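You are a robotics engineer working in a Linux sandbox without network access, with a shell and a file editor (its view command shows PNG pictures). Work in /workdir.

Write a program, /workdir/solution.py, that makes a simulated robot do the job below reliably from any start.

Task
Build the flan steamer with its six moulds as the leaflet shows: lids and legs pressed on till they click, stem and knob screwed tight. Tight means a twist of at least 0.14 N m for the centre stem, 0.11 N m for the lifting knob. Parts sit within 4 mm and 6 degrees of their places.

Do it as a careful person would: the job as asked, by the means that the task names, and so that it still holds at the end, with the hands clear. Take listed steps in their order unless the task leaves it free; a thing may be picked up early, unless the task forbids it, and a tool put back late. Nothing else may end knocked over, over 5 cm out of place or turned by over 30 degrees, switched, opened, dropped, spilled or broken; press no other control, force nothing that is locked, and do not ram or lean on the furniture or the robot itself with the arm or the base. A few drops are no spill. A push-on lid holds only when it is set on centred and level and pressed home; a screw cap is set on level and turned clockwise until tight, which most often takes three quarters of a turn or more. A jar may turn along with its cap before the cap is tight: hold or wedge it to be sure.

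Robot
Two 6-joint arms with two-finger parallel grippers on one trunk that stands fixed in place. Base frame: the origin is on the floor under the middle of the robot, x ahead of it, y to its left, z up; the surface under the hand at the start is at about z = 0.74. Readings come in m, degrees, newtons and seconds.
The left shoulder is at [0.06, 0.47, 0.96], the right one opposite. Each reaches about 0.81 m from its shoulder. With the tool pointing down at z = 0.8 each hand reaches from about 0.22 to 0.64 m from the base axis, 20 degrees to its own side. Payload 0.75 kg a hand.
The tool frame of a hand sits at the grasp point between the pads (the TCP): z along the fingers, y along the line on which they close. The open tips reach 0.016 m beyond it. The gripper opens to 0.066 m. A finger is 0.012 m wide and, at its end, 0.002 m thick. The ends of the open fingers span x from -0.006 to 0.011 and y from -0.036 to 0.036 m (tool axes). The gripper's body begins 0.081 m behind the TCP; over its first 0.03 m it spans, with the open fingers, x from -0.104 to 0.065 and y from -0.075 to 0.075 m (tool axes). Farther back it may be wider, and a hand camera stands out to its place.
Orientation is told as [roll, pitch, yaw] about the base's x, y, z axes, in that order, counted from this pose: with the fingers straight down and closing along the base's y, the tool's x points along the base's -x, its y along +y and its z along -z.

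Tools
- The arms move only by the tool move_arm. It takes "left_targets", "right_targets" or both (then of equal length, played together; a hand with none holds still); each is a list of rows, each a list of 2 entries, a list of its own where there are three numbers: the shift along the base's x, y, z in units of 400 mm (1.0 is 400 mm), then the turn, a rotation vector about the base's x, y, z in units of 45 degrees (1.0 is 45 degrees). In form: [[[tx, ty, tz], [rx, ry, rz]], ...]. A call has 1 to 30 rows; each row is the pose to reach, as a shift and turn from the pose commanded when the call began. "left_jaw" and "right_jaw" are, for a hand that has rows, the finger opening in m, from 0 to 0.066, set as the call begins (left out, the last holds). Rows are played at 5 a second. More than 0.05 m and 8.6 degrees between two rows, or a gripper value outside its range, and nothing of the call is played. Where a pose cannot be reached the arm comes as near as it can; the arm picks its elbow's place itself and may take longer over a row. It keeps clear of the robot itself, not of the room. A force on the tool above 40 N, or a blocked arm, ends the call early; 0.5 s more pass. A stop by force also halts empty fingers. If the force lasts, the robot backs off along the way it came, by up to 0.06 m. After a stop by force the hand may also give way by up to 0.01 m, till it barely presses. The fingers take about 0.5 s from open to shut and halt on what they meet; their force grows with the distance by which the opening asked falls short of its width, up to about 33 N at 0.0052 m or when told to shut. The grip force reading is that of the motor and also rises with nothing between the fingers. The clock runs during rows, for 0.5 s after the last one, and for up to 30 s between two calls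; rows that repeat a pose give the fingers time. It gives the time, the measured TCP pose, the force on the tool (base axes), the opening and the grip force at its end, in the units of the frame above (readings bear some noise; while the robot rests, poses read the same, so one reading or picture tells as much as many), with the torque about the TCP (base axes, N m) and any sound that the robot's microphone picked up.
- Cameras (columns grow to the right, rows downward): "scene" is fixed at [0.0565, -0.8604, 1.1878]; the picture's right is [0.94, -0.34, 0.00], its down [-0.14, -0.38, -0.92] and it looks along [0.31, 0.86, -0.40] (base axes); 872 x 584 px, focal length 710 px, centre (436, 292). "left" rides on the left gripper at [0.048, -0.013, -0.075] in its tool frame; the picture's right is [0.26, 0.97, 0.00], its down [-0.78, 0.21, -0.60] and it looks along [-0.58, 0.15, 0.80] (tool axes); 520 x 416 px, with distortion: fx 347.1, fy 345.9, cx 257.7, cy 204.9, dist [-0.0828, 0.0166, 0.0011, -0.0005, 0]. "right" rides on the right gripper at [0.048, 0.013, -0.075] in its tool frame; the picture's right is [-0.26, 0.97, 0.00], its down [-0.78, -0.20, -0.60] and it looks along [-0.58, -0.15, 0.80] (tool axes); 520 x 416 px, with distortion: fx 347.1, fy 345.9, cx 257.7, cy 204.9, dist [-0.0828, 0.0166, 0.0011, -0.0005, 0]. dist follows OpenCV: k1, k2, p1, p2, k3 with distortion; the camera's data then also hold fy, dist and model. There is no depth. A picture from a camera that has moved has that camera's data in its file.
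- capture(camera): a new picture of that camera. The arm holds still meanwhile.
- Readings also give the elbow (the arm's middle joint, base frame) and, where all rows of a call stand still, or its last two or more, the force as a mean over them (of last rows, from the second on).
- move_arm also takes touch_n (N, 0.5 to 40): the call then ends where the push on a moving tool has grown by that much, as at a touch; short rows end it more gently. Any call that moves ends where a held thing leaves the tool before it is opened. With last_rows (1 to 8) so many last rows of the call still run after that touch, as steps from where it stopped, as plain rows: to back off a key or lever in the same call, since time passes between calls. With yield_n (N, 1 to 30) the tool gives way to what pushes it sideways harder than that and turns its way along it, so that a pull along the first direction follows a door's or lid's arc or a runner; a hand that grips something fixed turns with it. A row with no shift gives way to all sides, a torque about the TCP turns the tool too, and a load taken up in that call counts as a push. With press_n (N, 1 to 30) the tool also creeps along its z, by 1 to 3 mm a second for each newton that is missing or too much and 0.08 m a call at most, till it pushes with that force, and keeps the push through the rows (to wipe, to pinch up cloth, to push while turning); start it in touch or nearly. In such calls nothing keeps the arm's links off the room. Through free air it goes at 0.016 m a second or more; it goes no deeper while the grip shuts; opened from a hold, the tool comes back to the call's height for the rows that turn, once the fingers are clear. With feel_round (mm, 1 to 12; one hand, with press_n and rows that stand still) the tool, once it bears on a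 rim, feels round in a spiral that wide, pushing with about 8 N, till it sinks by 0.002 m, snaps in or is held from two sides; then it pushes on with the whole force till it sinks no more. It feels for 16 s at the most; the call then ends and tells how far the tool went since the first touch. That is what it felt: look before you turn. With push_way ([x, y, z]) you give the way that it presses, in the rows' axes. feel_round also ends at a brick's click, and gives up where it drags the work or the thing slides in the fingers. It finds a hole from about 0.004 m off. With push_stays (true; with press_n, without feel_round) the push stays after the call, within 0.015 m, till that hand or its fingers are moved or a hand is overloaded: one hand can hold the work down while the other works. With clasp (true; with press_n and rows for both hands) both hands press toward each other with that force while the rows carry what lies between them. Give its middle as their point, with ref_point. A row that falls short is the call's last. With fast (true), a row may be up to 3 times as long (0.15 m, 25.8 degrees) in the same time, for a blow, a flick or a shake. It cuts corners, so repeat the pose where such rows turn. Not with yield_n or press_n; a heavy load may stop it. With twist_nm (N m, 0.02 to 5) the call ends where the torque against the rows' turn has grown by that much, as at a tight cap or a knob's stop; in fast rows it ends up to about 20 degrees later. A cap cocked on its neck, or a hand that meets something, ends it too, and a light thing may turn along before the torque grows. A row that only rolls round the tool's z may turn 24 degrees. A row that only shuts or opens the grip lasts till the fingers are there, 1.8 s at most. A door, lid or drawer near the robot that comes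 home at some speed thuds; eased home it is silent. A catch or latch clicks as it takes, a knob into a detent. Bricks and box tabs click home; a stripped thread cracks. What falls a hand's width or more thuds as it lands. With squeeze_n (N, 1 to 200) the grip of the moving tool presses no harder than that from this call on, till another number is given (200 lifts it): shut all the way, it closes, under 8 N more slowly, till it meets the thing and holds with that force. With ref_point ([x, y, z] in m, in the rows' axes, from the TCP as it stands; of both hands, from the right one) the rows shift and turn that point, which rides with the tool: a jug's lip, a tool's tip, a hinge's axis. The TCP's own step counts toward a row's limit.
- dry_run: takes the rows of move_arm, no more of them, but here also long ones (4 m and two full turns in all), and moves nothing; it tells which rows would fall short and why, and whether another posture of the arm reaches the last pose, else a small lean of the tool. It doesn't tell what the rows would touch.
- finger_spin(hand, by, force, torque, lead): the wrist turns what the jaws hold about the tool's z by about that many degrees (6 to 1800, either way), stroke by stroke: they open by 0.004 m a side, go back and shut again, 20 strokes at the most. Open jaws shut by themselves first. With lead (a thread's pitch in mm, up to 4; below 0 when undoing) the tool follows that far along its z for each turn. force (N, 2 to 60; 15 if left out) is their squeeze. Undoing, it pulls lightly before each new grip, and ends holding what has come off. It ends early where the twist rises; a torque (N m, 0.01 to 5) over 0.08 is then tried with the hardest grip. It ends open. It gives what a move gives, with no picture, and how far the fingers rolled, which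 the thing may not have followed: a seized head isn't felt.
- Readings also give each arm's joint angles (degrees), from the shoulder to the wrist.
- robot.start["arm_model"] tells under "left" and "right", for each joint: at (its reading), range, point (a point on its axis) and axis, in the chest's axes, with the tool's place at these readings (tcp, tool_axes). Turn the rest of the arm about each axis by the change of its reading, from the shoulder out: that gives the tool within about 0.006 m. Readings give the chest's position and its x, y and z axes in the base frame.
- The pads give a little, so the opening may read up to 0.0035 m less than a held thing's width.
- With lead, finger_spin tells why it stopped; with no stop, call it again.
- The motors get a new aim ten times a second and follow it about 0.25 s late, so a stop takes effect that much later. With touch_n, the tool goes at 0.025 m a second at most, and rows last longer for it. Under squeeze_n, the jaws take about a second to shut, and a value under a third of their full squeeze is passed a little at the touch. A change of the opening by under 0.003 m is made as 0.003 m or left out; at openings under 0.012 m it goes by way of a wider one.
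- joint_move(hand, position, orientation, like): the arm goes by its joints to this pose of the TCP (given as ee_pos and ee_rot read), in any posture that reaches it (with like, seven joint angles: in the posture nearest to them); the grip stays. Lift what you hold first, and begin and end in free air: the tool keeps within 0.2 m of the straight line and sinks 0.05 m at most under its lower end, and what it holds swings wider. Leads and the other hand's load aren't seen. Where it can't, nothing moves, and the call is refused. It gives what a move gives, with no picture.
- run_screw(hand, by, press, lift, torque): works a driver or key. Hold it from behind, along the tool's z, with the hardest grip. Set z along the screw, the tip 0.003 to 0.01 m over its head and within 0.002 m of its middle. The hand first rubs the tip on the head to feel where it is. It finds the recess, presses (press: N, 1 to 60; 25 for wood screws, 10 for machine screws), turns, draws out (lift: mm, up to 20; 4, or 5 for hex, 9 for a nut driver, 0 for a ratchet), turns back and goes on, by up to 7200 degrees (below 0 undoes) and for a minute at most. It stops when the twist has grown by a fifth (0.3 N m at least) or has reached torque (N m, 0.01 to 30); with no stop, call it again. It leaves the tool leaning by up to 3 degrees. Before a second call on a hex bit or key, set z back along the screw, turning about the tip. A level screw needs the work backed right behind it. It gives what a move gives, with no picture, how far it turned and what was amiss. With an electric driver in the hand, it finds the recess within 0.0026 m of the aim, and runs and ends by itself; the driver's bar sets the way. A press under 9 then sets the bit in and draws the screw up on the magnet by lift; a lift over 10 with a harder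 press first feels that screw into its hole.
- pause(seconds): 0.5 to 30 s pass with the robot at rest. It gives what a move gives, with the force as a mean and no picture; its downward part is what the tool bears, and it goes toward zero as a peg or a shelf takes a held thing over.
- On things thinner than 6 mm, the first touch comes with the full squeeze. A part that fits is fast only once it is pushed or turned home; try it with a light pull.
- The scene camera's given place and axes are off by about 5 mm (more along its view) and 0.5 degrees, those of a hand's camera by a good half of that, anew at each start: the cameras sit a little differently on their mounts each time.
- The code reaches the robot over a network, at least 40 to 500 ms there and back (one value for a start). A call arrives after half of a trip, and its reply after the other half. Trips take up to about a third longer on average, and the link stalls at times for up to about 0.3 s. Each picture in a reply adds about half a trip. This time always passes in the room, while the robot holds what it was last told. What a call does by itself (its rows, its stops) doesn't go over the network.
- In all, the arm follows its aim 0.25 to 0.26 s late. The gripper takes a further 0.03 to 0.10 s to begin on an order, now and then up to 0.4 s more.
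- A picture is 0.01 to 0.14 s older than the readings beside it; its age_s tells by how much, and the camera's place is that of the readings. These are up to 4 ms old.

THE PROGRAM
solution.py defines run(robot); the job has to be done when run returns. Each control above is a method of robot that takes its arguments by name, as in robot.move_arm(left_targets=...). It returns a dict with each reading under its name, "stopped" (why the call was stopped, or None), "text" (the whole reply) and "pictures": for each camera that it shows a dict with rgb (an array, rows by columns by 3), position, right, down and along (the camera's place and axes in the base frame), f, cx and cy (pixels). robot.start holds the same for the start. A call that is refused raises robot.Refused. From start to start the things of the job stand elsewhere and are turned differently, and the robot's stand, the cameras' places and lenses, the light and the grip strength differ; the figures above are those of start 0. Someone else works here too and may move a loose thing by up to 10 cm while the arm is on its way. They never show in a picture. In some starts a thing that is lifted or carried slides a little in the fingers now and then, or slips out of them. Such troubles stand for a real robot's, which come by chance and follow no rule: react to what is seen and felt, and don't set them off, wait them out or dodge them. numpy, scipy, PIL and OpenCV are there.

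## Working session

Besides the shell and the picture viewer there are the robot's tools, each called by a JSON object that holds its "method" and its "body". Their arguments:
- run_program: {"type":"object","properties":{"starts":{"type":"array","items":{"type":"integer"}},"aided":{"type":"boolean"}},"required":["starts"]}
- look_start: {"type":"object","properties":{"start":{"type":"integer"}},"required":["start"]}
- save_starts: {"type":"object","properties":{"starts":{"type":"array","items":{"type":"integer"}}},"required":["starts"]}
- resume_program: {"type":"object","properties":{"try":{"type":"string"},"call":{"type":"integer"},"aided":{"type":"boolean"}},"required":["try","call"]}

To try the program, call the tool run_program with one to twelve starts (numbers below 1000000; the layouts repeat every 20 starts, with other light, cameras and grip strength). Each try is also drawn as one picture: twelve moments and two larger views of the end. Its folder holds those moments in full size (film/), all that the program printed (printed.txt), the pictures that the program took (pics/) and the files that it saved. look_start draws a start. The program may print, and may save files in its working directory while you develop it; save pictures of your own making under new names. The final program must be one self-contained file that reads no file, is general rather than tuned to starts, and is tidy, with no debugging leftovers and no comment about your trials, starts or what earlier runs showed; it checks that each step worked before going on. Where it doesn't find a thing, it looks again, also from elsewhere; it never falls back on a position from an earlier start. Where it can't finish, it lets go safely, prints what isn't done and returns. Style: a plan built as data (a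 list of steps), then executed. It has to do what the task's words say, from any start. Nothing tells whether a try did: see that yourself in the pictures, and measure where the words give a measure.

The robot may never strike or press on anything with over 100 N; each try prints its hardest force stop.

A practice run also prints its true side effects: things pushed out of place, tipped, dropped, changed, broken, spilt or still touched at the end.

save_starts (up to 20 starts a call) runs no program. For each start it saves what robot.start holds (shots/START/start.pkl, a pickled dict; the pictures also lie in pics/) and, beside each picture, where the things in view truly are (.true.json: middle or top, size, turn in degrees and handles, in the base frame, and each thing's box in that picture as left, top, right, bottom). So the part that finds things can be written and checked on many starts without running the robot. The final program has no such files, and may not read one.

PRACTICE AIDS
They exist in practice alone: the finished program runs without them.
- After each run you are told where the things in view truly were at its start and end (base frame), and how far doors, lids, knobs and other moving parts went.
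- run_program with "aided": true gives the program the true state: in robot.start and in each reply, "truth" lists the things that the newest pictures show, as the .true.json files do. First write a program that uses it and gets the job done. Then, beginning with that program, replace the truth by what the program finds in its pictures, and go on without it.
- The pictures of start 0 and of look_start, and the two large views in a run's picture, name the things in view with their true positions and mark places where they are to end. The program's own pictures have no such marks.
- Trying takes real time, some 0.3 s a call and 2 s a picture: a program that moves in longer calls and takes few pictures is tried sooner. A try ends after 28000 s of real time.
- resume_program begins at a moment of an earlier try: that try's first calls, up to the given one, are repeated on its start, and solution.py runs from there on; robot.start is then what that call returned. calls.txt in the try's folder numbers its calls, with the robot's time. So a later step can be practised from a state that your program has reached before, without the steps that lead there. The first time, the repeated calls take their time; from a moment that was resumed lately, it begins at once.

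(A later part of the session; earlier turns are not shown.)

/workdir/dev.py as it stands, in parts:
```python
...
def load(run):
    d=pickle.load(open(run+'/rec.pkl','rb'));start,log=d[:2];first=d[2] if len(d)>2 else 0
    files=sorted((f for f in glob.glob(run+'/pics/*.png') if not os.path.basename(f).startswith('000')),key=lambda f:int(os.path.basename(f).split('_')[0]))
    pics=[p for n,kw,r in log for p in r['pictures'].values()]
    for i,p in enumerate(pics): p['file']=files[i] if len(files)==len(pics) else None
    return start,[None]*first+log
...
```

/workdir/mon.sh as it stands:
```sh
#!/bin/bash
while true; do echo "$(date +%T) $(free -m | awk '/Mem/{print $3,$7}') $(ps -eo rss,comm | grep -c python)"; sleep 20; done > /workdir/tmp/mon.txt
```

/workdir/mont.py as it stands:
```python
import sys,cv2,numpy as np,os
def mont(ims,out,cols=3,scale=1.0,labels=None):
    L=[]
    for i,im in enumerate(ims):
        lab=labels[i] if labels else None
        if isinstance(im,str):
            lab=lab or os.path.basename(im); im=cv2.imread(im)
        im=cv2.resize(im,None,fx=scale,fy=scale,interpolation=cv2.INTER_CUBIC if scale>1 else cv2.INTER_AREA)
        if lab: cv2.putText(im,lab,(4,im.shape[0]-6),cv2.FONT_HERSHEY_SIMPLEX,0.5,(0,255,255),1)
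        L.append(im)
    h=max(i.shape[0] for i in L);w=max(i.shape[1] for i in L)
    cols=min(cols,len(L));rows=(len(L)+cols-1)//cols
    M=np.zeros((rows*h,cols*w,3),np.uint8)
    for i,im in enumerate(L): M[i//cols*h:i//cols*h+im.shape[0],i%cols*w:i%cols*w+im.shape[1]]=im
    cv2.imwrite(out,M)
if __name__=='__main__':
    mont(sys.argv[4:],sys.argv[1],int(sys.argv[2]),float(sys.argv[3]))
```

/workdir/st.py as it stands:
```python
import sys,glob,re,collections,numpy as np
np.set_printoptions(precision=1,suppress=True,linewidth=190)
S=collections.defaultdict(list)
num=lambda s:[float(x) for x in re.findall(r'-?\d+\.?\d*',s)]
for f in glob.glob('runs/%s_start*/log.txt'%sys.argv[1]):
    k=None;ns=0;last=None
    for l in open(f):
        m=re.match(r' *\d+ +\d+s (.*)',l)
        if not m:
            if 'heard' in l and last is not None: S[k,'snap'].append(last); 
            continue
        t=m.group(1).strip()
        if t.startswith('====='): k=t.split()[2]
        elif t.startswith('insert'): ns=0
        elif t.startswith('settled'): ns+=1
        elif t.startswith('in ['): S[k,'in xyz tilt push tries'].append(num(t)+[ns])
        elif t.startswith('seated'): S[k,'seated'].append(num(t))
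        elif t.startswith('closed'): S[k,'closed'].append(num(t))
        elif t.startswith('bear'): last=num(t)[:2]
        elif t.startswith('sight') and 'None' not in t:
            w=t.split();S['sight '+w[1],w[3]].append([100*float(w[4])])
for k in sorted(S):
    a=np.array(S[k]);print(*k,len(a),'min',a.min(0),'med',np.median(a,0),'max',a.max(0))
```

{"method": "run_program", "body": {"starts": [25,27,28,29,30,31,33,35,38,39], "aided": true}}

```text
start 25: the program ran to its end; ended at 1326 s after 735 calls; force stops 1, the hardest at 40 N; side effects: none; picture: runs/029_start25/film.png
truly, at the start (base frame, m): steamer base middle [0.505, -0.066, 0.753], turned -94.0 degrees; pudding mould middle [0.525, 0.335, 0.765], turned -90.0 degrees; pudding mould middle [0.523, 0.174, 0.765], turned 75.0 degrees; pudding mould middle [0.611, 0.265, 0.761], turned -81.0 degrees; pudding mould middle [0.425, 0.335, 0.765], turned -90.0 degrees; pudding mould middle [0.425, 0.245, 0.765], turned -90.0 degrees; pudding mould middle [0.399, 0.13, 0.765], turned -100.0 degrees; steamer shelf middle [0.489, -0.255, 0.756], turned -90.0 degrees; mould lid middle [0.274, 0.424, 0.751], turned -94.0 degrees; mould lid middle [0.334, 0.297, 0.755], turned 55.0 degrees; mould lid middle [0.323, 0.153, 0.755], turned -90.0 degrees; mould lid middle [0.323, -0.213, 0.755], turned -90.0 degrees; mould lid middle [0.323, -0.305, 0.755], turned -90.0 degrees; mould lid middle [0.358, -0.411, 0.755], turned 177.0 degrees; shelf leg middle [0.545, -0.373, 0.782], turned -90.0 degrees; shelf leg middle [0.51, -0.417, 0.782], turned -90.0 degrees
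truly, at the end (base frame, m): steamer base middle [0.304, -0.021, 0.753], turned -89.0 degrees; pudding mould middle [0.331, -0.066, 0.845], turned -138.0 degrees; pudding mould middle [0.252, -0.022, 0.845], turned 68.0 degrees; pudding mould middle [0.329, 0.024, 0.845], turned -150.0 degrees; pudding mould middle [0.331, -0.066, 0.774], turned -137.0 degrees; pudding mould middle [0.253, -0.022, 0.774], turned -111.0 degrees; pudding mould middle [0.33, 0.023, 0.774], turned -125.0 degrees; steamer shelf middle [0.303, -0.021, 0.833], turned -89.0 degrees; mould lid middle [0.33, 0.023, 0.8], turned -78.0 degrees; mould lid middle [0.329, 0.024, 0.871], turned 24.0 degrees; mould lid middle [0.252, -0.022, 0.871], turned -149.0 degrees; mould lid middle [0.331, -0.066, 0.871], turned -74.0 degrees; mould lid middle [0.253, -0.022, 0.8], turned -60.0 degrees; mould lid middle [0.331, -0.066, 0.8], turned 59.0 degrees; shelf leg middle [0.271, -0.081, 0.792], turned -44.0 degrees; shelf leg middle [0.372, -0.02, 0.792], turned -30.0 degrees
put_on leg: the fingers did not close on the part
put_on lid: the lid did not click
The steamer is built.

start 27: the program ran to its end; ended at 1089 s after 737 calls; force stops 3, the hardest at 40 N; side effects: none; picture: runs/029_start27/film.png
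truly, at the start (base frame, m): steamer base middle [0.446, -0.019, 0.753], turned -84.0 degrees; pudding mould middle [0.475, 0.335, 0.765], turned -90.0 degrees; pudding mould middle [0.475, 0.245, 0.765], turned -90.0 degrees; pudding mould middle [0.475, 0.155, 0.765], turned -90.0 degrees; pudding mould middle [0.38, 0.359, 0.765], turned -110.0 degrees; pudding mould middle [0.55, 0.421, 0.761], turned 92.0 degrees; pudding mould middle [0.372, 0.135, 0.765], turned -62.0 degrees; steamer shelf middle [0.44, -0.255, 0.756], turned -90.0 degrees; mould lid middle [0.273, 0.337, 0.755], turned -90.0 degrees; mould lid middle [0.273, 0.245, 0.755], turned -90.0 degrees; mould lid middle [0.273, 0.153, 0.755], turned -90.0 degrees; mould lid middle [0.268, -0.222, 0.755], turned 101.0 degrees; mould lid middle [0.273, -0.305, 0.755], turned -90.0 degrees; mould lid middle [0.273, -0.397, 0.755], turned -90.0 degrees; shelf leg middle [0.495, -0.373, 0.782], turned -90.0 degrees; shelf leg middle [0.46, -0.417, 0.782], turned -90.0 degrees
truly, at the end (base frame, m): steamer base middle [0.296, -0.015, 0.753], turned -90.0 degrees; pudding mould middle [0.245, -0.015, 0.774], turned -133.0 degrees; pudding mould middle [0.475, 0.245, 0.765], turned -90.0 degrees; pudding mould middle [0.475, 0.155, 0.765], turned -90.0 degrees; pudding mould middle [0.322, -0.06, 0.774], turned -167.0 degrees; pudding mould middle [0.55, 0.421, 0.761], turned 92.0 degrees; pudding mould middle [0.323, 0.03, 0.774], turned -86.0 degrees; steamer shelf middle [0.439, -0.255, 0.756], turned -90.0 degrees; mould lid middle [0.323, 0.03, 0.8], turned -122.0 degrees; mould lid middle [0.273, 0.245, 0.755], turned -90.0 degrees; mould lid middle [0.273, 0.153, 0.755], turned -90.0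 degrees; mould lid middle [0.268, -0.222, 0.755], turned 100.0 degrees; mould lid middle [0.245, -0.015, 0.8], turned -47.0 degrees; mould lid middle [0.322, -0.06, 0.8], turned -105.0 degrees; shelf leg middle [0.495, -0.373, 0.782], turned -90.0 degrees; shelf leg middle [0.365, -0.016, 0.793], turned 13.0 degrees
put_on leg: the leg did not click
put_on leg: the leg did not click
put_on leg: the leg did not click
put_on leg: the leg did not click
...13
put_on leg: the leg did not click
put_on leg: the leg did not click
Stopped: 12 attempts failed. Not done: put_on leg, put_on shelf, put_on stem, tighten stem

start 28: the program ran to its end; ended at 1443 s after 673 calls; force stops 0; side effects: none; picture: runs/029_start28/film.png
truly, at the start (base frame, m): steamer base middle [0.516, 0.093, 0.753], turned -86.0 degrees; pudding mould middle [0.598, 0.426, 0.765], turned -160.0 degrees; pudding mould middle [0.663, 0.334, 0.761], turned 100.0 degrees; pudding mould middle [0.604, 0.248, 0.765], turned -19.0 degrees; pudding mould middle [0.512, 0.358, 0.765], turned 37.0 degrees; pudding mould middle [0.43, 0.518, 0.761], turned -91.0 degrees; pudding mould middle [0.449, 0.227, 0.765], turned 11.0 degrees; steamer shelf middle [0.539, -0.155, 0.756], turned -90.0 degrees; mould lid middle [0.373, 0.437, 0.755], turned -90.0 degrees; mould lid middle [0.414, 0.355, 0.755], turned 12.0 degrees; mould lid middle [0.373, 0.253, 0.755], turned -90.0 degrees; mould lid middle [0.373, -0.113, 0.755], turned -90.0 degrees; mould lid middle [0.373, -0.205, 0.755], turned -90.0 degrees; mould lid middle [0.369, -0.383, 0.751], turned 103.0 degrees; shelf leg middle [0.595, -0.273, 0.782], turned -90.0 degrees; shelf leg middle [0.56, -0.317, 0.782],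 turned -90.0 degrees
truly, at the end (base frame, m): steamer base middle [0.353, 0.023, 0.753], turned -93.0 degrees; pudding mould middle [0.376, -0.024, 0.845], turned 135.0 degrees; pudding mould middle [0.382, 0.066, 0.845], turned -101.0 degrees; pudding mould middle [0.302, 0.026, 0.774], turned -24.0 degrees; pudding mould middle [0.377, -0.024, 0.774], turned -152.0 degrees; pudding mould middle [0.382, 0.066, 0.774], turned -12.0 degrees; steamer shelf middle [0.353, 0.023, 0.833], turned -94.0 degrees; mould lid middle [0.302, 0.026, 0.8], turned -152.0 degrees; mould lid middle [0.382, 0.066, 0.8], turned -21.0 degrees; mould lid middle [0.301, 0.026, 0.871], turned -108.0 degrees; mould lid middle [0.382, 0.066, 0.871], turned -124.0 degrees; mould lid middle [0.376, -0.024, 0.871], turned -79.0 degrees; mould lid middle [0.377, -0.024, 0.8], turned 71.0 degrees; shelf leg middle [0.316, -0.034, 0.792], turned -44.0 degrees; shelf leg middle [0.422, 0.019, 0.792], turned 162.0 degrees; shelf leg middle [0.323, 0.084, 0.792], turned 86.0 degrees
put_on leg: the leg did not click
The steamer is built.

start 29: the program ran to its end; ended at 1222 s after 584 calls; force stops 0; side effects: none; picture: runs/029_start29/film.png
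truly, at the start (base frame, m): steamer base middle [0.45, -0.028, 0.753], turned -114.0 degrees; pudding mould middle [0.53, 0.358, 0.765], turned -173.0 degrees; pudding mould middle [0.712, 0.222, 0.761], turned -180.0 degrees; pudding mould middle [0.532, 0.252, 0.765], turned -94.0 degrees; pudding mould middle [0.316, 0.42, 0.761], turned 104.0 degrees; pudding mould middle [0.453, 0.222, 0.765], turned 87.0 degrees; pudding mould middle [0.457, 0.124, 0.765], turned -65.0 degrees; steamer shelf middle [0.489, -0.255, 0.756], turned -90.0 degrees; mould lid middle [0.418, 0.32, 0.755], turned 11.0 degrees; mould lid middle [0.312, 0.242, 0.755], turned -90.0 degrees; mould lid middle [0.312, 0.15, 0.755], turned -90.0 degrees; mould lid middle [0.323, -0.213, 0.755], turned -90.0 degrees; mould lid middle [0.29, -0.484, 0.751], turned -88.0 degrees; mould lid middle [0.317, -0.299, 0.755], turned -154.0 degrees; shelf leg middle [0.545, -0.373, 0.782], turned -90.0 degrees; shelf leg middle [0.51, -0.417, 0.782], turned -90.0 degrees
truly, at the end (base frame, m): steamer base middle [0.301, -0.021, 0.753], turned -90.0 degrees; pudding mould middle [0.327, 0.024, 0.774], turned 131.0 degrees; pudding mould middle [0.327, 0.024, 0.845], turned 109.0 degrees; pudding mould middle [0.326, -0.066, 0.845], turned -130.0 degrees; pudding mould middle [0.327, -0.066, 0.774], turned 46.0 degrees; pudding mould middle [0.249, -0.021, 0.774], turned 61.0 degrees; pudding mould middle [0.249, -0.02, 0.845], turned -58.0 degrees; steamer shelf middle [0.3, -0.021, 0.833], turned -90.0 degrees; mould lid middle [0.327, 0.024, 0.871], turned -34.0 degrees; mould lid middle [0.327, 0.024, 0.8], turned -123.0 degrees; mould lid middle [0.249, -0.02, 0.871], turned -151.0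 degrees; mould lid middle [0.326, -0.066, 0.871], turned -60.0 degrees; mould lid middle [0.327, -0.066, 0.8], turned 48.0 degrees; mould lid middle [0.249, -0.021, 0.8], turned -125.0 degrees; shelf leg middle [0.267, -0.08, 0.792], turned -45.0 degrees; shelf leg middle [0.369, -0.022, 0.792], turned -30.0 degrees
put_on lid: a lid is not where it was
put_on shelf: a part slipped out
The steamer is built.

start 30: the program ran to its end; ended at 1222 s after 615 calls; force stops 0; side effects: none; picture: runs/029_start30/film.png
truly, at the start (base frame, m): steamer base middle [0.432, -0.038, 0.753], turned -114.0 degrees; pudding mould middle [0.589, 0.33, 0.761], turned 114.0 degrees; pudding mould middle [0.473, 0.275, 0.765], turned -145.0 degrees; pudding mould middle [0.475, 0.126, 0.765], turned -165.0 degrees; pudding mould middle [0.398, 0.426, 0.761], turned -121.0 degrees; pudding mould middle [0.376, 0.275, 0.765], turned -157.0 degrees; pudding mould middle [0.356, 0.146, 0.765], turned 134.0 degrees; steamer shelf middle [0.439, -0.255, 0.756], turned -90.0 degrees; mould lid middle [0.265, 0.266, 0.755], turned -121.0 degrees; mould lid middle [0.296, 0.425, 0.751], turned -166.0 degrees; mould lid middle [0.273, 0.153, 0.755], turned -90.0 degrees; mould lid middle [0.273, -0.213, 0.755], turned -90.0 degrees; mould lid middle [0.273, -0.305, 0.755], turned -90.0 degrees; mould lid middle [0.288, -0.481, 0.751], turned -95.0 degrees; shelf leg middle [0.495, -0.373, 0.782], turned -90.0 degrees; shelf leg middle [0.46, -0.417, 0.782], turned -90.0 degrees
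truly, at the end (base frame, m): steamer base middle [0.3, -0.026, 0.753], turned -92.0 degrees; pudding mould middle [0.328, 0.018, 0.845], turned 11.0 degrees; pudding mould middle [0.325, -0.072, 0.845], turned 179.0 degrees; pudding mould middle [0.248, -0.025, 0.845], turned -158.0 degrees; pudding mould middle [0.325, -0.071, 0.774], turned -171.0 degrees; pudding mould middle [0.249, -0.024, 0.774], turned 173.0 degrees; pudding mould middle [0.328, 0.018, 0.774], turned 107.0 degrees; steamer shelf middle [0.3, -0.026, 0.833], turned -92.0 degrees; mould lid middle [0.328, 0.018, 0.871], turned -167.0 degrees; mould lid middle [0.328, 0.018, 0.8], turned -168.0 degrees; mould lid middle [0.325, -0.072, 0.871], turned -77.0 degrees; mould lid middle [0.248, -0.025, 0.871], turned -106.0 degrees; mould lid middle [0.249, -0.024, 0.8], turned -62.0 degrees; mould lid middle [0.325, -0.071, 0.8], turned 9.0 degrees; shelf leg middle [0.264, -0.083, 0.792], turned -47.0 degrees; shelf leg middle [0.368, -0.028, 0.792], turned -48.0 degrees
The steamer is built.

start 31: the program ran to its end; ended at 1176 s after 539 calls; force stops 0; side effects: none; picture: runs/029_start31/film.png
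truly, at the start (base frame, m): steamer base middle [0.505, -0.011, 0.753], turned -79.0 degrees; pudding mould middle [0.5, 0.332, 0.765], turned 98.0 degrees; pudding mould middle [0.61, 0.25, 0.761], turned -128.0 degrees; pudding mould middle [0.555, 0.143, 0.765], turned -48.0 degrees; pudding mould middle [0.425, 0.335, 0.765], turned -90.0 degrees; pudding mould middle [0.418, 0.213, 0.765], turned 139.0 degrees; pudding mould middle [0.434, 0.131, 0.765], turned 96.0 degrees; steamer shelf middle [0.489, -0.255, 0.756], turned -90.0 degrees; mould lid middle [0.367, 0.42, 0.751], turned -147.0 degrees; mould lid middle [0.323, 0.245, 0.755], turned -90.0 degrees; mould lid middle [0.323, 0.153, 0.755], turned -90.0 degrees; mould lid middle [0.323, -0.213, 0.755], turned -90.0 degrees; mould lid middle [0.31, -0.305, 0.755], turned -44.0 degrees; mould lid middle [0.323, -0.397, 0.755], turned -90.0 degrees; shelf leg middle [0.545, -0.373, 0.782], turned -90.0 degrees; shelf leg middle [0.51, -0.417, 0.782], turned -90.0 degrees
truly, at the end (base frame, m): steamer base middle [0.313, -0.023, 0.753], turned -91.0 degrees; pudding mould middle [0.34, 0.022, 0.774], turned 41.0 degrees; pudding mould middle [0.26, -0.023, 0.845], turned -164.0 degrees; pudding mould middle [0.339, 0.021, 0.845], turned -117.0 degrees; pudding mould middle [0.339, -0.068, 0.774], turned -149.0 degrees; pudding mould middle [0.261, -0.022, 0.774], turned 95.0 degrees; pudding mould middle [0.338, -0.069, 0.845], turned 73.0 degrees; steamer shelf middle [0.312, -0.023, 0.833], turned -91.0 degrees; mould lid middle [0.34, 0.022, 0.8], turned 166.0 degrees; mould lid middle [0.339, 0.021, 0.871], turned -106.0 degrees; mould lid middle [0.26, -0.023, 0.871], turned -136.0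 degrees; mould lid middle [0.338, -0.069, 0.871], turned -76.0 degrees; mould lid middle [0.261, -0.022, 0.8], turned -15.0 degrees; mould lid middle [0.339, -0.068, 0.8], turned -106.0 degrees; shelf leg middle [0.279, -0.081, 0.792], turned -45.0 degrees; shelf leg middle [0.381, -0.024, 0.792], turned -46.0 degrees
The steamer is built.

start 33: the program ran to its end; ended at 1243 s after 625 calls; force stops 0; side effects: none; picture: runs/029_start33/film.png
truly, at the start (base frame, m): steamer base middle [0.484, -0.045, 0.753], turned -108.0 degrees; pudding mould middle [0.619, 0.371, 0.761], turned 106.0 degrees; pudding mould middle [0.506, 0.305, 0.765], turned 25.0 degrees; pudding mould middle [0.537, 0.153, 0.765], turned -70.0 degrees; pudding mould middle [0.425, 0.335, 0.765], turned -90.0 degrees; pudding mould middle [0.41, 0.426, 0.761], turned -171.0 degrees; pudding mould middle [0.441, 0.143, 0.765], turned -71.0 degrees; steamer shelf middle [0.489, -0.255, 0.756], turned -90.0 degrees; mould lid middle [0.338, 0.335, 0.755], turned -102.0 degrees; mould lid middle [0.356, 0.235, 0.755], turned 178.0 degrees; mould lid middle [0.323, 0.153, 0.755], turned -90.0 degrees; mould lid middle [0.3, -0.22, 0.755], turned 16.0 degrees; mould lid middle [0.323, -0.305, 0.755], turned -90.0 degrees; mould lid middle [0.323, -0.397, 0.755], turned -90.0 degrees; shelf leg middle [0.545, -0.373, 0.782], turned -90.0 degrees; shelf leg middle [0.51, -0.417, 0.782], turned -90.0 degrees
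truly, at the end (base frame, m): steamer base middle [0.305, -0.021, 0.753], turned -91.0 degrees; pudding mould middle [0.254, -0.019, 0.845], turned 82.0 degrees; pudding mould middle [0.332, 0.024, 0.774], turned -16.0 degrees; pudding mould middle [0.333, 0.024, 0.845], turned -122.0 degrees; pudding mould middle [0.254, -0.02, 0.774], turned -146.0 degrees; pudding mould middle [0.331, -0.066, 0.774], turned 134.0 degrees; pudding mould middle [0.33, -0.066, 0.845], turned -91.0 degrees; steamer shelf middle [0.305, -0.021, 0.833], turned -91.0 degrees; mould lid middle [0.332, 0.024, 0.8], turned -133.0 degrees; mould lid middle [0.333, 0.024, 0.871], turned 163.0 degrees; mould lid middle [0.254, -0.019, 0.871], turned -150.0 degrees; mould lid middle [0.33, -0.066, 0.871], turned 16.0 degrees; mould lid middle [0.254, -0.02, 0.8], turned -61.0 degrees; mould lid middle [0.331, -0.066, 0.8], turned -104.0 degrees; shelf leg middle [0.271, -0.079, 0.792], turned -43.0 degrees; shelf leg middle [0.374, -0.022, 0.792], turned -45.0 degrees
The steamer is built.

start 35: the program ran to its end; ended at 1144 s after 602 calls; force stops 0; side effects: none; picture: runs/029_start35/film.png
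truly, at the start (base frame, m): steamer base middle [0.506, -0.032, 0.753], turned -119.0 degrees; pudding mould middle [0.553, 0.334, 0.765], turned -138.0 degrees; pudding mould middle [0.554, 0.243, 0.765], turned -105.0 degrees; pudding mould middle [0.525, 0.155, 0.765], turned -90.0 degrees; pudding mould middle [0.531, 0.427, 0.761], turned 7.0 degrees; pudding mould middle [0.435, 0.417, 0.761], turned 31.0 degrees; pudding mould middle [0.425, 0.155, 0.765], turned -90.0 degrees; steamer shelf middle [0.489, -0.255, 0.756], turned -90.0 degrees; mould lid middle [0.311, 0.329, 0.755], turned 29.0 degrees; mould lid middle [0.451, 0.255, 0.755], turned 25.0 degrees; mould lid middle [0.323, 0.153, 0.755], turned -90.0 degrees; mould lid middle [0.356, -0.219, 0.755], turned 79.0 degrees; mould lid middle [0.309, -0.328, 0.755], turned -13.0 degrees; mould lid middle [0.323, -0.483, 0.751], turned 7.0 degrees; shelf leg middle [0.545, -0.373, 0.782], turned -90.0 degrees; shelf leg middle [0.51, -0.417, 0.782], turned -90.0 degrees
truly, at the end (base frame, m): steamer base middle [0.303, -0.029, 0.753], turned -90.0 degrees; pudding mould middle [0.329, -0.073, 0.845], turned 170.0 degrees; pudding mould middle [0.251, -0.029, 0.845], turned -113.0 degrees; pudding mould middle [0.328, 0.017, 0.845], turned -159.0 degrees; pudding mould middle [0.251, -0.029, 0.774], turned -65.0 degrees; pudding mould middle [0.33, -0.073, 0.774], turned -35.0 degrees; pudding mould middle [0.329, 0.017, 0.774], turned -115.0 degrees; steamer shelf middle [0.302, -0.028, 0.833], turned -90.0 degrees; mould lid middle [0.329, 0.017, 0.8], turned -1.0 degrees; mould lid middle [0.329, -0.073, 0.871], turned -4.0 degrees; mould lid middle [0.328, 0.017, 0.871], turned -119.0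 degrees; mould lid middle [0.251, -0.029, 0.871], turned 95.0 degrees; mould lid middle [0.251, -0.029, 0.8], turned 16.0 degrees; mould lid middle [0.33, -0.073, 0.8], turned -21.0 degrees; shelf leg middle [0.269, 0.03, 0.792], turned -14.0 degrees; shelf leg middle [0.371, -0.028, 0.792], turned -120.0 degrees
The steamer is built.

start 38: the program ran to its end; ended at 1071 s after 494 calls; force stops 0; side effects: none; picture: runs/029_start38/film.png
truly, at the start (base frame, m): steamer base middle [0.575, 0.071, 0.753], turned -106.0 degrees; pudding mould middle [0.598, 0.444, 0.765], turned 109.0 degrees; pudding mould middle [0.792, 0.36, 0.761], turned -170.0 degrees; pudding mould middle [0.611, 0.25, 0.765], turned -92.0 degrees; pudding mould middle [0.497, 0.46, 0.765], turned 15.0 degrees; pudding mould middle [0.514, 0.342, 0.765], turned -92.0 degrees; pudding mould middle [0.524, 0.238, 0.765], turned 82.0 degrees; steamer shelf middle [0.589, -0.155, 0.756], turned -90.0 degrees; mould lid middle [0.415, 0.437, 0.755], turned -92.0 degrees; mould lid middle [0.412, 0.345, 0.755], turned -92.0 degrees; mould lid middle [0.409, 0.253, 0.755], turned -92.0 degrees; mould lid middle [0.423, -0.113, 0.755], turned -90.0 degrees; mould lid middle [0.423, -0.205, 0.755], turned -90.0 degrees; mould lid middle [0.405, -0.287, 0.755], turned -173.0 degrees; shelf leg middle [0.645, -0.273, 0.782], turned -90.0 degrees; shelf leg middle [0.61, -0.317, 0.782], turned -90.0 degrees
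truly, at the end (base frame, m): steamer base middle [0.4, 0.036, 0.753], turned -92.0 degrees; pudding mould middle [0.598, 0.444, 0.765], turned 109.0 degrees; pudding mould middle [0.792, 0.36, 0.761], turned -170.0 degrees; pudding mould middle [0.611, 0.25, 0.765], turned -92.0 degrees; pudding mould middle [0.425, -0.01, 0.774], turned -40.0 degrees; pudding mould middle [0.428, 0.08, 0.774], turned -124.0 degrees; pudding mould middle [0.348, 0.037, 0.774], turned 48.0 degrees; steamer shelf middle [0.4, 0.035, 0.833], turned -92.0 degrees; mould lid middle [0.348, 0.037, 0.8], turned -136.0 degrees; mould lid middle [0.428, 0.08, 0.8], turned -120.0 degrees; mould lid middle [0.409, 0.253, 0.755], turned -92.0 degrees; mould lid middle [0.423, -0.113, 0.755], turned -90.0 degrees; mould lid middle [0.423, -0.205, 0.755], turned -90.0 degrees; mould lid middle [0.425, -0.01, 0.8], turned -158.0 degrees; shelf leg middle [0.368, 0.095, 0.792], turned -136.0 degrees; shelf leg middle [0.468, 0.034, 0.792], turned 32.0 degrees
set_up base: a base is not where it was
put_on shelf: a part slipped out
put_on stem: the stem does not go in
put_on stem: the stem does not go in
...15
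put_on stem: the stem cannot be put there as it is held
put_on stem: the stem cannot be put there as it is held
Stopped: 12 attempts failed. Not done: put_on stem, tighten stem, put_on mould, put_on lid

start 39: the program ran to its end; ended at 1126 s after 629 calls; force stops 0; side effects: none; picture: runs/029_start39/film.png
truly, at the start (base frame, m): steamer base middle [0.457, -0.075, 0.753], turned -112.0 degrees; pudding mould middle [0.505, 0.312, 0.765], turned -56.0 degrees; pudding mould middle [0.541, 0.225, 0.765], turned 7.0 degrees; pudding mould middle [0.521, 0.077, 0.765], turned -52.0 degrees; pudding mould middle [0.272, 0.377, 0.761], turned -177.0 degrees; pudding mould middle [0.464, 0.193, 0.765], turned -177.0 degrees; pudding mould middle [0.404, 0.083, 0.765], turned -34.0 degrees; steamer shelf middle [0.489, -0.305, 0.756], turned -90.0 degrees; mould lid middle [0.3, 0.285, 0.755], turned 2.0 degrees; mould lid middle [0.323, 0.195, 0.755], turned -90.0 degrees; mould lid middle [0.323, 0.103, 0.755], turned -90.0 degrees; mould lid middle [0.323, -0.263, 0.755], turned -90.0 degrees; mould lid middle [0.323, -0.355, 0.755], turned -90.0 degrees; mould lid middle [0.468, -0.534, 0.751], turned -7.0 degrees; shelf leg middle [0.545, -0.423, 0.782], turned -90.0 degrees; shelf leg middle [0.51, -0.467, 0.782], turned -90.0 degrees
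truly, at the end (base frame, m): steamer base middle [0.304, -0.045, 0.753], turned -89.0 degrees; pudding mould middle [0.253, -0.045, 0.774], turned -127.0 degrees; pudding mould middle [0.253, -0.046, 0.845], turned 1.0 degrees; pudding mould middle [0.33, 0.001, 0.845], turned -104.0 degrees; pudding mould middle [0.332, -0.089, 0.774], turned 125.0 degrees; pudding mould middle [0.329, 0.001, 0.774], turned 147.0 degrees; pudding mould middle [0.332, -0.089, 0.845], turned -50.0 degrees; steamer shelf middle [0.304, -0.045, 0.833], turned -88.0 degrees; mould lid middle [0.329, 0.001, 0.8], turned -28.0 degrees; mould lid middle [0.33, 0.001, 0.871], turned -103.0 degrees; mould lid middle [0.332, -0.089, 0.871], turned -72.0 degrees; mould lid middle [0.332, -0.089, 0.8], turned -74.0 degrees; mould lid middle [0.253, -0.045, 0.8], turned -60.0 degrees; mould lid middle [0.253, -0.046, 0.871], turned 129.0 degrees; shelf leg middle [0.27, 0.014, 0.792], turned -14.0 degrees; shelf leg middle [0.373, -0.043, 0.792], turned -89.0 degrees
The steamer is built.
```

```bash
cd /workdir; sort -k2 -n tmp/mon.txt | tail -2; python st.py 029 | grep -v sight; grep -n -A48 "===== put_on leg" runs/029_start27/log.txt | cut -c1-170
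```

```text
base closed 11 min [5.] med [5.] max [5.1]
knob closed 64 min [38.4] med [38.5] max [38.6]
knob in xyz tilt push tries 8 min [-0.5 -0.9  6.3  0.   8.4  1. ] med [-0.2 -0.6  6.6  0.3 12.4  1. ] max [ 1.1  1.6  6.8  0.8 14.2  1. ]
knob seated 8 min [-0.6 -0.6  0.5] med [-0.6  0.   0.8] max [2.  0.6 1. ]
leg closed 65 min [4.2] med [12.3] max [12.6]
leg in xyz tilt push tries 42 min [-1.2 -1.4 -0.3  0.  -3.6  1. ] med [0.  0.2 1.6 0.2 1.  1. ] max [ 1.5  1.2  3.2  0.6 15.   2. ]
leg snap 28 min [6. 8.] med [13.5 17.7] max [24. 25.]
lid closed 55 min [15.8] med [16.] max [16.5]
lid in xyz tilt push tries 55 min [-1.  -1.8  0.4  0.1  3.6  1. ] med [ 0.1 -0.1  1.1  0.3  6.6  1. ] max [ 1.2  1.8  3.6  3.7 12.2  1. ]
lid snap 54 min [6.  8.2] med [12.  17.2] max [24.  24.9]
mould closed 54 min [50.4] med [52.] max [53.]
mould in xyz tilt push tries 54 min [-0.7 -2.  -1.2  0.  -2.8  1. ] med [ 0.3 -0.4 -0.4  0.2  2.6  1. ] max [ 2.1  1.3  2.4  0.5 12.3  1. ]
mould seated 54 min [-0.7 -0.8 -0.8] med [ 0.1 -0.1 -0.4] max [0.5 0.4 0. ]
shelf closed 11 min [21.] med [21.1] max [21.8]
shelf in xyz tilt push tries 9 min [-0.2 -0.3  0.2  0.  -5.   1. ] med [0.1 0.2 0.9 0.1 0.1 1. ] max [ 0.8  0.8  1.7  0.4 13.6  1. ]
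shelf seated 9 min [-0.  -0.5  0.5] med [0.4 0.1 0.7] max [0.5 0.5 0.9]
stem closed 49 min [22.2] med [22.4] max [22.9]
stem in xyz tilt push tries 8 min [-1.2 -1.   2.6  0.2 -1.9  2. ] med [-0.5 -0.3  3.9  0.3  3.6  2. ] max [ 1.4  0.5  4.6  0.5 10.6  4. ]
stem seated 8 min [-0.2 -0.1 -0.4] med [0.2 0.2 0.2] max [0.5 0.4 1. ]
132: 208  363s ===== put_on leg cpu 116
133- 208  363s take leg right [ 420.1 -375.4  744. ] yaw 45 lean -8
134- 211  369s    sight leg 1 s3.0 0.54 [ 419.8 -375.5  744.1]
135- 211  369s    sight leg 1 s3.0 0.67 [ 454.  -419.6  744. ]
136- 213  372s    sight leg 1 s0.7 0.70 [ 419.4 -375.4  744.3]
137- 213  372s   settled [ 0.3  0.5 -0.6] q [ 18  24 108  -5  54 -28]
138- 214  373s   closed 12.3
139- 215  375s  insert [267.2  44.6 751.7] yaw 45 lean -8
140- 217  380s    sight leg 1 s0.1 0.71 [-4.9 -0.  64.7]
141- 217  380s    sight base 7 s2.0 0.78 [301.  -12.6 738.9]
142- 219  382s    sight leg 1 s0.1 0.77 [-5.  -0.  64.6]
143- 219  382s    sight base 7 s2.0 0.81 [301.1 -12.4 738.5]
144- 222  386s   settled [-0.3 -0.5 -0.7] q [ 72  56  45  -7  84 -52]
145- 224  392s    sight leg 1 s0.1 0.70 [-5.  -0.1 64.5]
146- 224  392s    sight base 7 s2.0 0.83 [300.6 -12.8 738.7]
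147- 225  394s   in [ 0.5 -0.2  2.8] tilt 0.3 push 0.6
148- 226  395s    bear 6 push 10.4 z 818.6
149-  #227 move_arm   heard: snap
150- 227  396s    bear 9 push 14.5 z 817.7
151- 231  402s take leg right [ 453.9 -419.6  744. ] yaw -0 lean -4
152- 233  407s    sight leg 1 s3.0 0.84 [ 454.4 -420.5  744.2]
153- 235  409s    sight leg 1 s0.7 0.82 [ 454.1 -420.8  744.5]
154- 235  409s   settled [0.7 0.3 0.3] q [  8  26 104   0  53   4]
155- 236  410s   closed 12.6
156- 237  412s  insert [368.6 -10.6 751.7] yaw -0 lean -4
157- 239  418s    sight leg 1 s0.1 0.66 [-0.7 -0.4 66.8]
158- 239  418s    sight base 8 s2.0 0.73 [302.2 -13.2 738.7]
159- 241  420s    sight leg 1 s0.1 0.74 [-0.6 -0.3 66.9]
160- 241  420s    sight base 8 s2.0 0.73 [302.1 -13.4 738.9]
161- 245  425s   settled [ 0.5  0.2 -0.1] q [56 54 48  0 81  7]
162- 247  431s    sight leg 1 s0.1 0.69 [-0.7 -0.3 66.9]
163- 247  431s    sight base 8 s2.0 0.76 [301.6 -14.3 738.9]
164- 248  433s   in [-0.  -0.3  2.1] tilt 0.3 push -0.3
165- 249  434s    bear 6 push 14.3 z 820.4
166- 250  435s    bear 9 push 15.8 z 820.5
167- 251  436s    bear 12 push 18.1 z 820.4
168- 256  442s    sight base 9 s2.0 0.71 [301.4 -14.  739. ]
169- 256  442s   settled [-0.1  0.7  0.2] q [57 53 48  0 82  8]
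170- 257  443s   closed 4.5
171- 258  444s    bear 6 push 10.7 z 839.5
172- 259  445s    bear 9 push 13.4 z 839.4
173- 260  446s    bear 12 push 12.9 z 839.3
174- 261  447s    bear 15 push 16.7 z 838.9
175- 262  448s    bear 18 push 20.6 z 837.4
176- 263  449s    bear 21 push 23.5 z 834.8
177- 264  450s    bear 24 push 29.3 z 833.9
178-put_on leg: the leg did not click
179- 268  456s take leg right [369.3 -12.9 753.1] yaw 61 lean -0
180- 271  459s    sight leg 1 s3.0 0.75 [368.8 -12.9 753.8]sort: cannot read: tmp/mon.txt: No such file or directory
```

```bash
cd /workdir; sed -n 181,260p runs/029_start27/log.txt | cut -c1-130; ls tmp | head; ps aux | grep mon.sh | head -2
```

```text
 273  461s    sight leg 1 s0.7 0.76 [369.  -13.  753.5]
 273  461s   settled [-0.7  0.3  1.2] q [57 50 57  0 72 -7]
 274  463s   closed 12.3
 275  465s  insert [369.4 -13.1 752. ] yaw 61 lean 0
 277  467s    sight leg 1 s0.1 0.63 [ 2.8 -1.  67.5]
 277  467s    sight base 8 s2.0 0.80 [300.9 -13.8 739.1]
 279  468s    sight leg 1 s0.1 0.65 [ 2.8 -1.  67.5]
 279  468s    sight base 8 s2.0 0.81 [301.  -13.8 739.2]
 279  468s   settled [ 0.6 -0.1  1.1] q [57 49 56  0 74 -8]
 281  475s    sight leg 1 s0.1 0.68 [ 2.8 -0.8 67.5]
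 281  475s    sight base 8 s2.0 0.82 [300.9 -14.  739.3]
 282  477s   in [ 0.1 -1.1  1.6] tilt 0.2 push 1.2
 283  478s    bear 6 push 13.9 z 820.4
 284  479s    bear 9 push 14.0 z 820.4
 285  480s    bear 12 push 16.8 z 820.4
 286  481s    bear 15 push 20.0 z 820.0
 291  486s    sight base 9 s2.0 0.74 [300.6 -13.8 739.4]
 295  492s   settled [0.5 0.5 0.2] q [57 48 56 -1 74 -8]
 296  493s   closed 4.5
 297  494s    bear 6 push 15.8 z 839.4
 298  495s    bear 9 push 12.6 z 839.5
 299  496s    bear 12 push 19.6 z 839.0
 300  497s    bear 15 push 17.1 z 838.3
 301  498s    bear 18 push 20.9 z 835.6
 302  499s    bear 21 push 21.4 z 835.4
 303  500s    bear 24 push 26.8 z 834.0
put_on leg: the leg did not click
 307  505s take leg right [368.5 -12.3 753.1] yaw 61 lean -0
 310  508s    sight leg 1 s3.0 0.83 [368.7 -13.  753.6]
 312  511s    sight leg 1 s0.7 0.60 [368.5 -13.4 753.6]
 313  512s   settled [-0.4 -0.1 -0.6] q [57 50 57 -1 72 -8]
 314  513s   closed 12.6
 315  515s  insert [368.5 -12.8 752.3] yaw 61 lean 0
 317  517s    sight leg 1 s0.1 0.64 [ 2.5 -0.9 65.9]
 317  517s    sight base 8 s2.0 0.74 [301.  -14.4 739.2]
 319  519s    sight leg 1 s0.1 0.64 [ 2.6 -0.9 65.9]
 319  519s    sight base 8 s2.0 0.74 [300.9 -14.8 739. ]
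 322  523s   settled [ 0.1 -0.1  0.4] q [56 49 57  0 73  7]
 324  530s    sight leg 1 s0.1 0.44 [ 2.6 -0.9 65.9]
 324  530s    sight leg 1 s3.0 0.19 [ 2.6 -0.9 65.9]
 324  530s    sight leg 1 s2.5 0.29 [ 2.6 -0.9 65.9]
 324  530s    sight base 8 s2.0 0.79 [300.3 -14.4 739.2]
 325  538s   in [ 0.2 -1.4  1.3] tilt 0.2 push 7.6
 326  539s    bear 6 push 16.1 z 819.1
 327  540s    bear 9 push 16.5 z 819.1
 328  541s    bear 12 push 17.5 z 818.8
 329  542s    bear 15 push 20.2 z 818.3
 334  547s    sight base 9 s2.0 0.67 [300.5 -14.4 739.1]
 334  547s   settled [-0.3  0.4 -0.6] q [57 48 56 -1 74  8]
 335  549s   closed 4.5
 336  550s    bear 6 push 14.7 z 840.9
 337  551s    bear 9 push 17.6 z 840.8
 338  552s    bear 12 push 18.0 z 840.3
 339  553s    bear 15 push 19.8 z 840.0
 340  554s    bear 18 push 20.6 z 838.9
 341  555s    bear 21 push 22.9 z 837.3
put_on leg: the leg did not click
 345  560s take leg right [368.5 -13.2 753. ] yaw 61 lean -0
 348  564s    sight leg 1 s3.0 0.73 [368.2 -13.  753.5]
 350  566s    sight leg 1 s0.7 0.70 [368.2 -13.2 753.4]
 350  566s   settled [0.2 0.5 1.1] q [57 49 57 -1 71 -7]
 351  568s   closed 12.3
 352  569s  insert [368.5 -13.7 752. ] yaw 61 lean 0
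 354  571s    sight leg 1 s0.1 0.66 [ 3.4 -0.1 67.8]
 354  571s    sight base 8 s2.0 0.78 [300.  -14.1 739. ]
 356  573s    sight leg 1 s0.1 0.65 [ 3.4 -0.  67.9]
 356  573s    sight base 8 s2.0 0.81 [299.9 -14.4 739.1]
 357  575s   settled [ 0.1 -0.1  0.3] q [57 49 56 -1 73 -7]
 359  581s    sight leg 1 s0.1 0.55 [ 3.4  0.  67.8]
 359  581s    sight leg 1 s3.0 0.65 [ 3.4 -0.  67.9]
 359  581s    sight leg 1 s2.5 0.32 [ 3.4 -0.  67.9]
 359  581s    sight base 8 s2.0 0.85 [298.9 -15.  739.2]
 360  589s   in [ 0.2 -0.5  0.9] tilt 0.2 push -0.3
 361  590s    bear 6 push 10.8 z 820.6
 362  591s    bear 9 push 10.9 z 820.5
 363  592s    bear 12 push 18.1 z 820.3
 368  597s    sight base 9 s2.0 0.76 [299.  -15.1 739.2]
 368  597s   settled [ 0.   0.4 -1. ] q [57 48 57 -1 74 -7]
 369  599s   closed 4.5
 370  600s    bear 6 push 13.7 z 838.2
D.pkl
V.pkl
a.png
lags.pkl
leaf0.png
m.png
o1
o2
sc0.png
sc12.png
agent     6172  0.0  0.0   4320  2700 ?        S    00:05   0:00 grep mon.sh
```

```bash
cd /workdir; grep -h -B22 -A12 "leg did not click" runs/029_start28/log.txt | cut -c1-130
```

```text
 266  564s    sight base 9 s2.0 0.72 [364.8  28.  738. ]
 272  580s   settled [1.2 1.4 0.7] q [59 39 76 -1 63  4]
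 274  586s    sight leg 1 s0.1 0.63 [ 5.7  0.  67. ]
 274  586s    sight base 9 s2.0 0.73 [365.   28.1 738. ]
 275  589s   in [-0.8 -0.2  1.8] tilt 0.0 push 0.6
 276  590s    bear 6 push 10.8 z 819.8
 277  592s    bear 9 push 13.4 z 819.8
 278  593s    bear 12 push 16.1 z 819.8
 279  594s    bear 15 push 18.2 z 819.8
 284  601s    sight base 10 s2.0 0.73 [364.6  27.9 738.1]
 284  601s   settled [ 0.  -0.7  1. ] q [59 38 76 -1 64  3]
 285  603s   closed 4.6
 286  604s    bear 6 push 7.4 z 840.3
 287  606s    bear 9 push 14.7 z 840.2
 288  607s    bear 12 push 17.2 z 840.1
 289  608s    bear 15 push 19.5 z 840.1
 290  609s    bear 18 push 22.5 z 839.4
 291  611s    bear 21 push 24.5 z 838.3
 292  612s    bear 24 push 27.9 z 838.2
 293  613s    bear 27 push 30.5 z 838.2
 294  614s    bear 30 push 32.4 z 837.9
 295  616s    bear 33 push 38.1 z 837.9
put_on leg: the leg did not click
 299  622s take leg right [328.4 -29.6 751.9] yaw 58 lean -0
 302  626s    sight leg 1 s3.0 0.64 [328.1 -29.4 751.8]
 304  629s    sight leg 1 s0.7 0.68 [327.9 -30.  752.9]
 310  639s   settled [-0.4  0.1  0.2] q [59 43 72 -1 68  4]
 311  640s   closed 12.5
 312  642s  insert [328.2 -29.6 750.8] yaw 58 lean -0
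 314  644s    sight leg 1 s0.1 0.63 [ 3.2 -0.  67.6]
 314  644s    sight base 9 s2.0 0.77 [364.4  28.  737.9]
 316  647s    sight leg 1 s0.1 0.62 [ 3.2 -0.1 67.8]
 316  647s    sight base 9 s2.0 0.75 [364.6  28.2 737.9]
 316  647s   settled [0.4 0.3 0.8] q [59 41 71 -1 69  4]
 318  655s    sight leg 1 s0.1 0.39 [ 3.2 -0.1 67.8]
```

```bash
cd /workdir; grep -A22 "leg did not click" runs/029_start28/log.txt | tail -11| cut -c1-130; echo; grep -E "bear|heard|STOP|did not" runs/029_start27/log.txt | awk '$1>360 || !($1+0)' | tail -150 | sed -E 's/^ *[0-9]+ +[0-9]+s +bear /b/; s/ push /:/; s/ z /@/' | tr '\n' ' ' | sed 's/put_on leg: the leg did not click/\n/g' | cut -c1-420
```

```text
 318  655s    sight leg 1 s0.1 0.39 [ 3.2 -0.1 67.8]
 318  655s    sight leg 1 s3.0 0.52 [ 3.2 -0.2 71.3]
 318  655s    sight leg 1 s2.5 0.50 [ 3.2 -0.1 67.8]
 318  655s    sight base 9 s2.0 0.73 [364.8  28.2 737.8]
 319  663s   in [-0.1  0.1 -0.3] tilt 0.2 push -2.2
 320  664s    bear 6 push 7.2 z 821.0
 321  665s    bear 9 push 15.4 z 820.9
 322  667s    bear 12 push 14.9 z 820.9
 323  668s    bear 15 push 18.4 z 820.7
 328  674s    sight base 10 s2.0 0.74 [364.5  28.2 737.8]
 328  674s   settled [ 0.4 -0.7  0. ] q [59 40 73 -1 68  3]

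  #151 move_arm   heard: snap   #178 move_arm   heard: snap   #204 move_arm   heard: snap   #227 move_arm   heard: snap 
 
 
 b6:10.8@820.6 b9:10.9@820.5 b12:18.1@820.3 b6:13.7@838.2 b9:16.4@838.2 b12:18.9@837.7 b15:20.3@837.1 b18:22.5@834.7 b21:24.9@834.0 b24:25.9@833.8 b27:32.9@833.7 b30:34.0@833.6   #379 move_arm STOP stopped in row 2 (right hand): the force on the tool passed its limit at 40 N (the readings are from after the stop); the commanded pose is now the measured one stopped in row 2 (right hand): the force on the tool passed i
 b6:9.4@820.1 b9:13.9@820.3 b12:17.1@819.9 b15:13.5@819.8 b18:16.5@819.3 b21:19.9@816.1 b6:15.1@839.2 b9:12.2@839.2 b12:18.7@838.6 b15:21.3@838.0 b18:22.6@835.6 b21:22.6@834.3 
 b6:9.0@820.1 b9:12.1@819.9 b12:16.2@819.7 b15:19.8@819.3 b6:13.3@839.3 b9:17.0@839.3 b12:20.4@839.2 b15:21.3@839.1 b18:22.0@838.7 b21:22.9@837.8 b24:26.3@833.7 
 b6:13.3@821.0 b9:15.5@821.1 b12:17.0@820.4 b15:20.8@819.3 b6:14.5@838.5 b9:16.8@838.3 b12:14.3@838.3 b15:16.1@837.9 b18:21.9@835.5 b21:25.8@833.8 b24:26.9@833.7 b27:28.8@833.6 b30:34.9@833.5   #527 move_arm STOP stopped in row 2 (right hand): the force on the tool passed its limit at 40 N (the readings are from after the stop); the commanded pose is now the measured one stopped in row 2 (right hand): the force on th
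 b6:14.0@820.5 b9:17.0@820.4 b12:18.7@820.1 b6:7.6@839.3 b9:12.5@839.1 b12:14.0@839.0 b15:19.6@838.5 b18:21.3@837.1 b21:20.0@835.2 b24:22.1@834.2 b27:23.2@834.0 b30:24.4@833.7 
 b6:8.1@820.0 b9:13.8@819.9 b12:16.9@819.8 b15:20.2@819.2 b6:13.8@839.1 b9:15.4@839.2 b12:15.0@839.2 b15:19.2@839.1 b18:20.2@838.9 b21:23.1@836.4 b24:24.0@834.5 b27:31.0@833.4 
 b6:6.5@820.3 b9:11.0@820.2 b12:15.3@820.1 b15:18.0@820.0 b18:20.9@818.8 put_on leg: the fingers did not close on the part b6:8.3@821.2 b9:13.3@821.1 b12:14.7@821.1 b15:19.2@821.0 b6:14.2@838.7 b9:17.8@838.6 b12:19.8@838.5 b15:20.7@838.5 b18:22.9@838.0 b21:22.4@837.7 b24:23.6@835.3 b27:26.9@833.8 b30:31.2@833.7 b33:34.8@833.4   #691 move_arm STOP stopped in row 2 (right hand): the force on the tool passed its limit a
 b6:10.0@818.9 b9:13.9@818.8 b12:15.7@818.7 b15:20.3@818.6 b6:11.3@839.1 b9:16.6@838.9 b12:18.4@838.8 b15:20.9@838.6 b18:22.1@837.3 b21:22.1@833.9 b24:28.6@833.3 b27:31.3@833.3 b30:34.8@833.2 
 
```

```bash
cd /workdir; python - <<'E'
from dev import *
start,log=load('runs/029_start27')
for i in (226,227,229,255,263,264,266,303,305,700):
    r=log[i-1][2]
    t=[x for x in r.get('truth',[]) if 'leg' in x['name']]
    print(i,log[i-1][0],[(x['centre'],x.get('tilt')) for x in t])
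print(log[255][2].get('truth',[None])[0])
E
ls runs/029_start27 | head -30 | tr '\n' ' '
```

```text
226 move_arm [([0.495, -0.373, 0.782], 0), ([0.46, -0.417, 0.782], 0)]
227 move_arm [([0.495, -0.373, 0.782], 0), ([0.46, -0.417, 0.782], 0)]
229 move_arm [([0.495, -0.373, 0.782], 0), ([0.46, -0.417, 0.782], 0)]
255 move_arm [([0.495, -0.373, 0.782], 0), ([0.368, -0.011, 0.793], 0)]
263 move_arm [([0.495, -0.373, 0.782], 0), ([0.365, -0.015, 0.792], 8)]
264 move_arm [([0.495, -0.373, 0.782], 0), ([0.365, -0.015, 0.792], 8)]
266 move_arm [([0.495, -0.373, 0.782], 0), ([0.368, -0.011, 0.793], 1)]
303 move_arm [([0.495, -0.373, 0.782], 0), ([0.366, -0.016, 0.792], 8)]
305 move_arm [([0.495, -0.373, 0.782], 0), ([0.369, -0.011, 0.793], 1)]
700 move_arm [([0.495, -0.373, 0.782], 0), ([0.365, -0.015, 0.793], 0)]
{'name': 'steamer base', 'centre': [0.3, -0.013, 0.753], 'size': [0.142, 0.155, 0.027], 'yaw': -88.0, 'tilt': 0, 'foot_top_z': [0.74, 0.767]}
calls.txt film film.png log.txt maps.pkl pics printed.txt rec.pkl solution.py state107.pkl state125.pkl state155.pkl state182.pkl state208.pkl state231.pkl state268.pkl state307.pkl state345.pkl state384.pkl state42.pkl state438.pkl state485.pkl state532.pkl state574.pkl state59.pkl state618.pkl state651.pkl state696.pkl state85.pkl v0045.jpg 
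```

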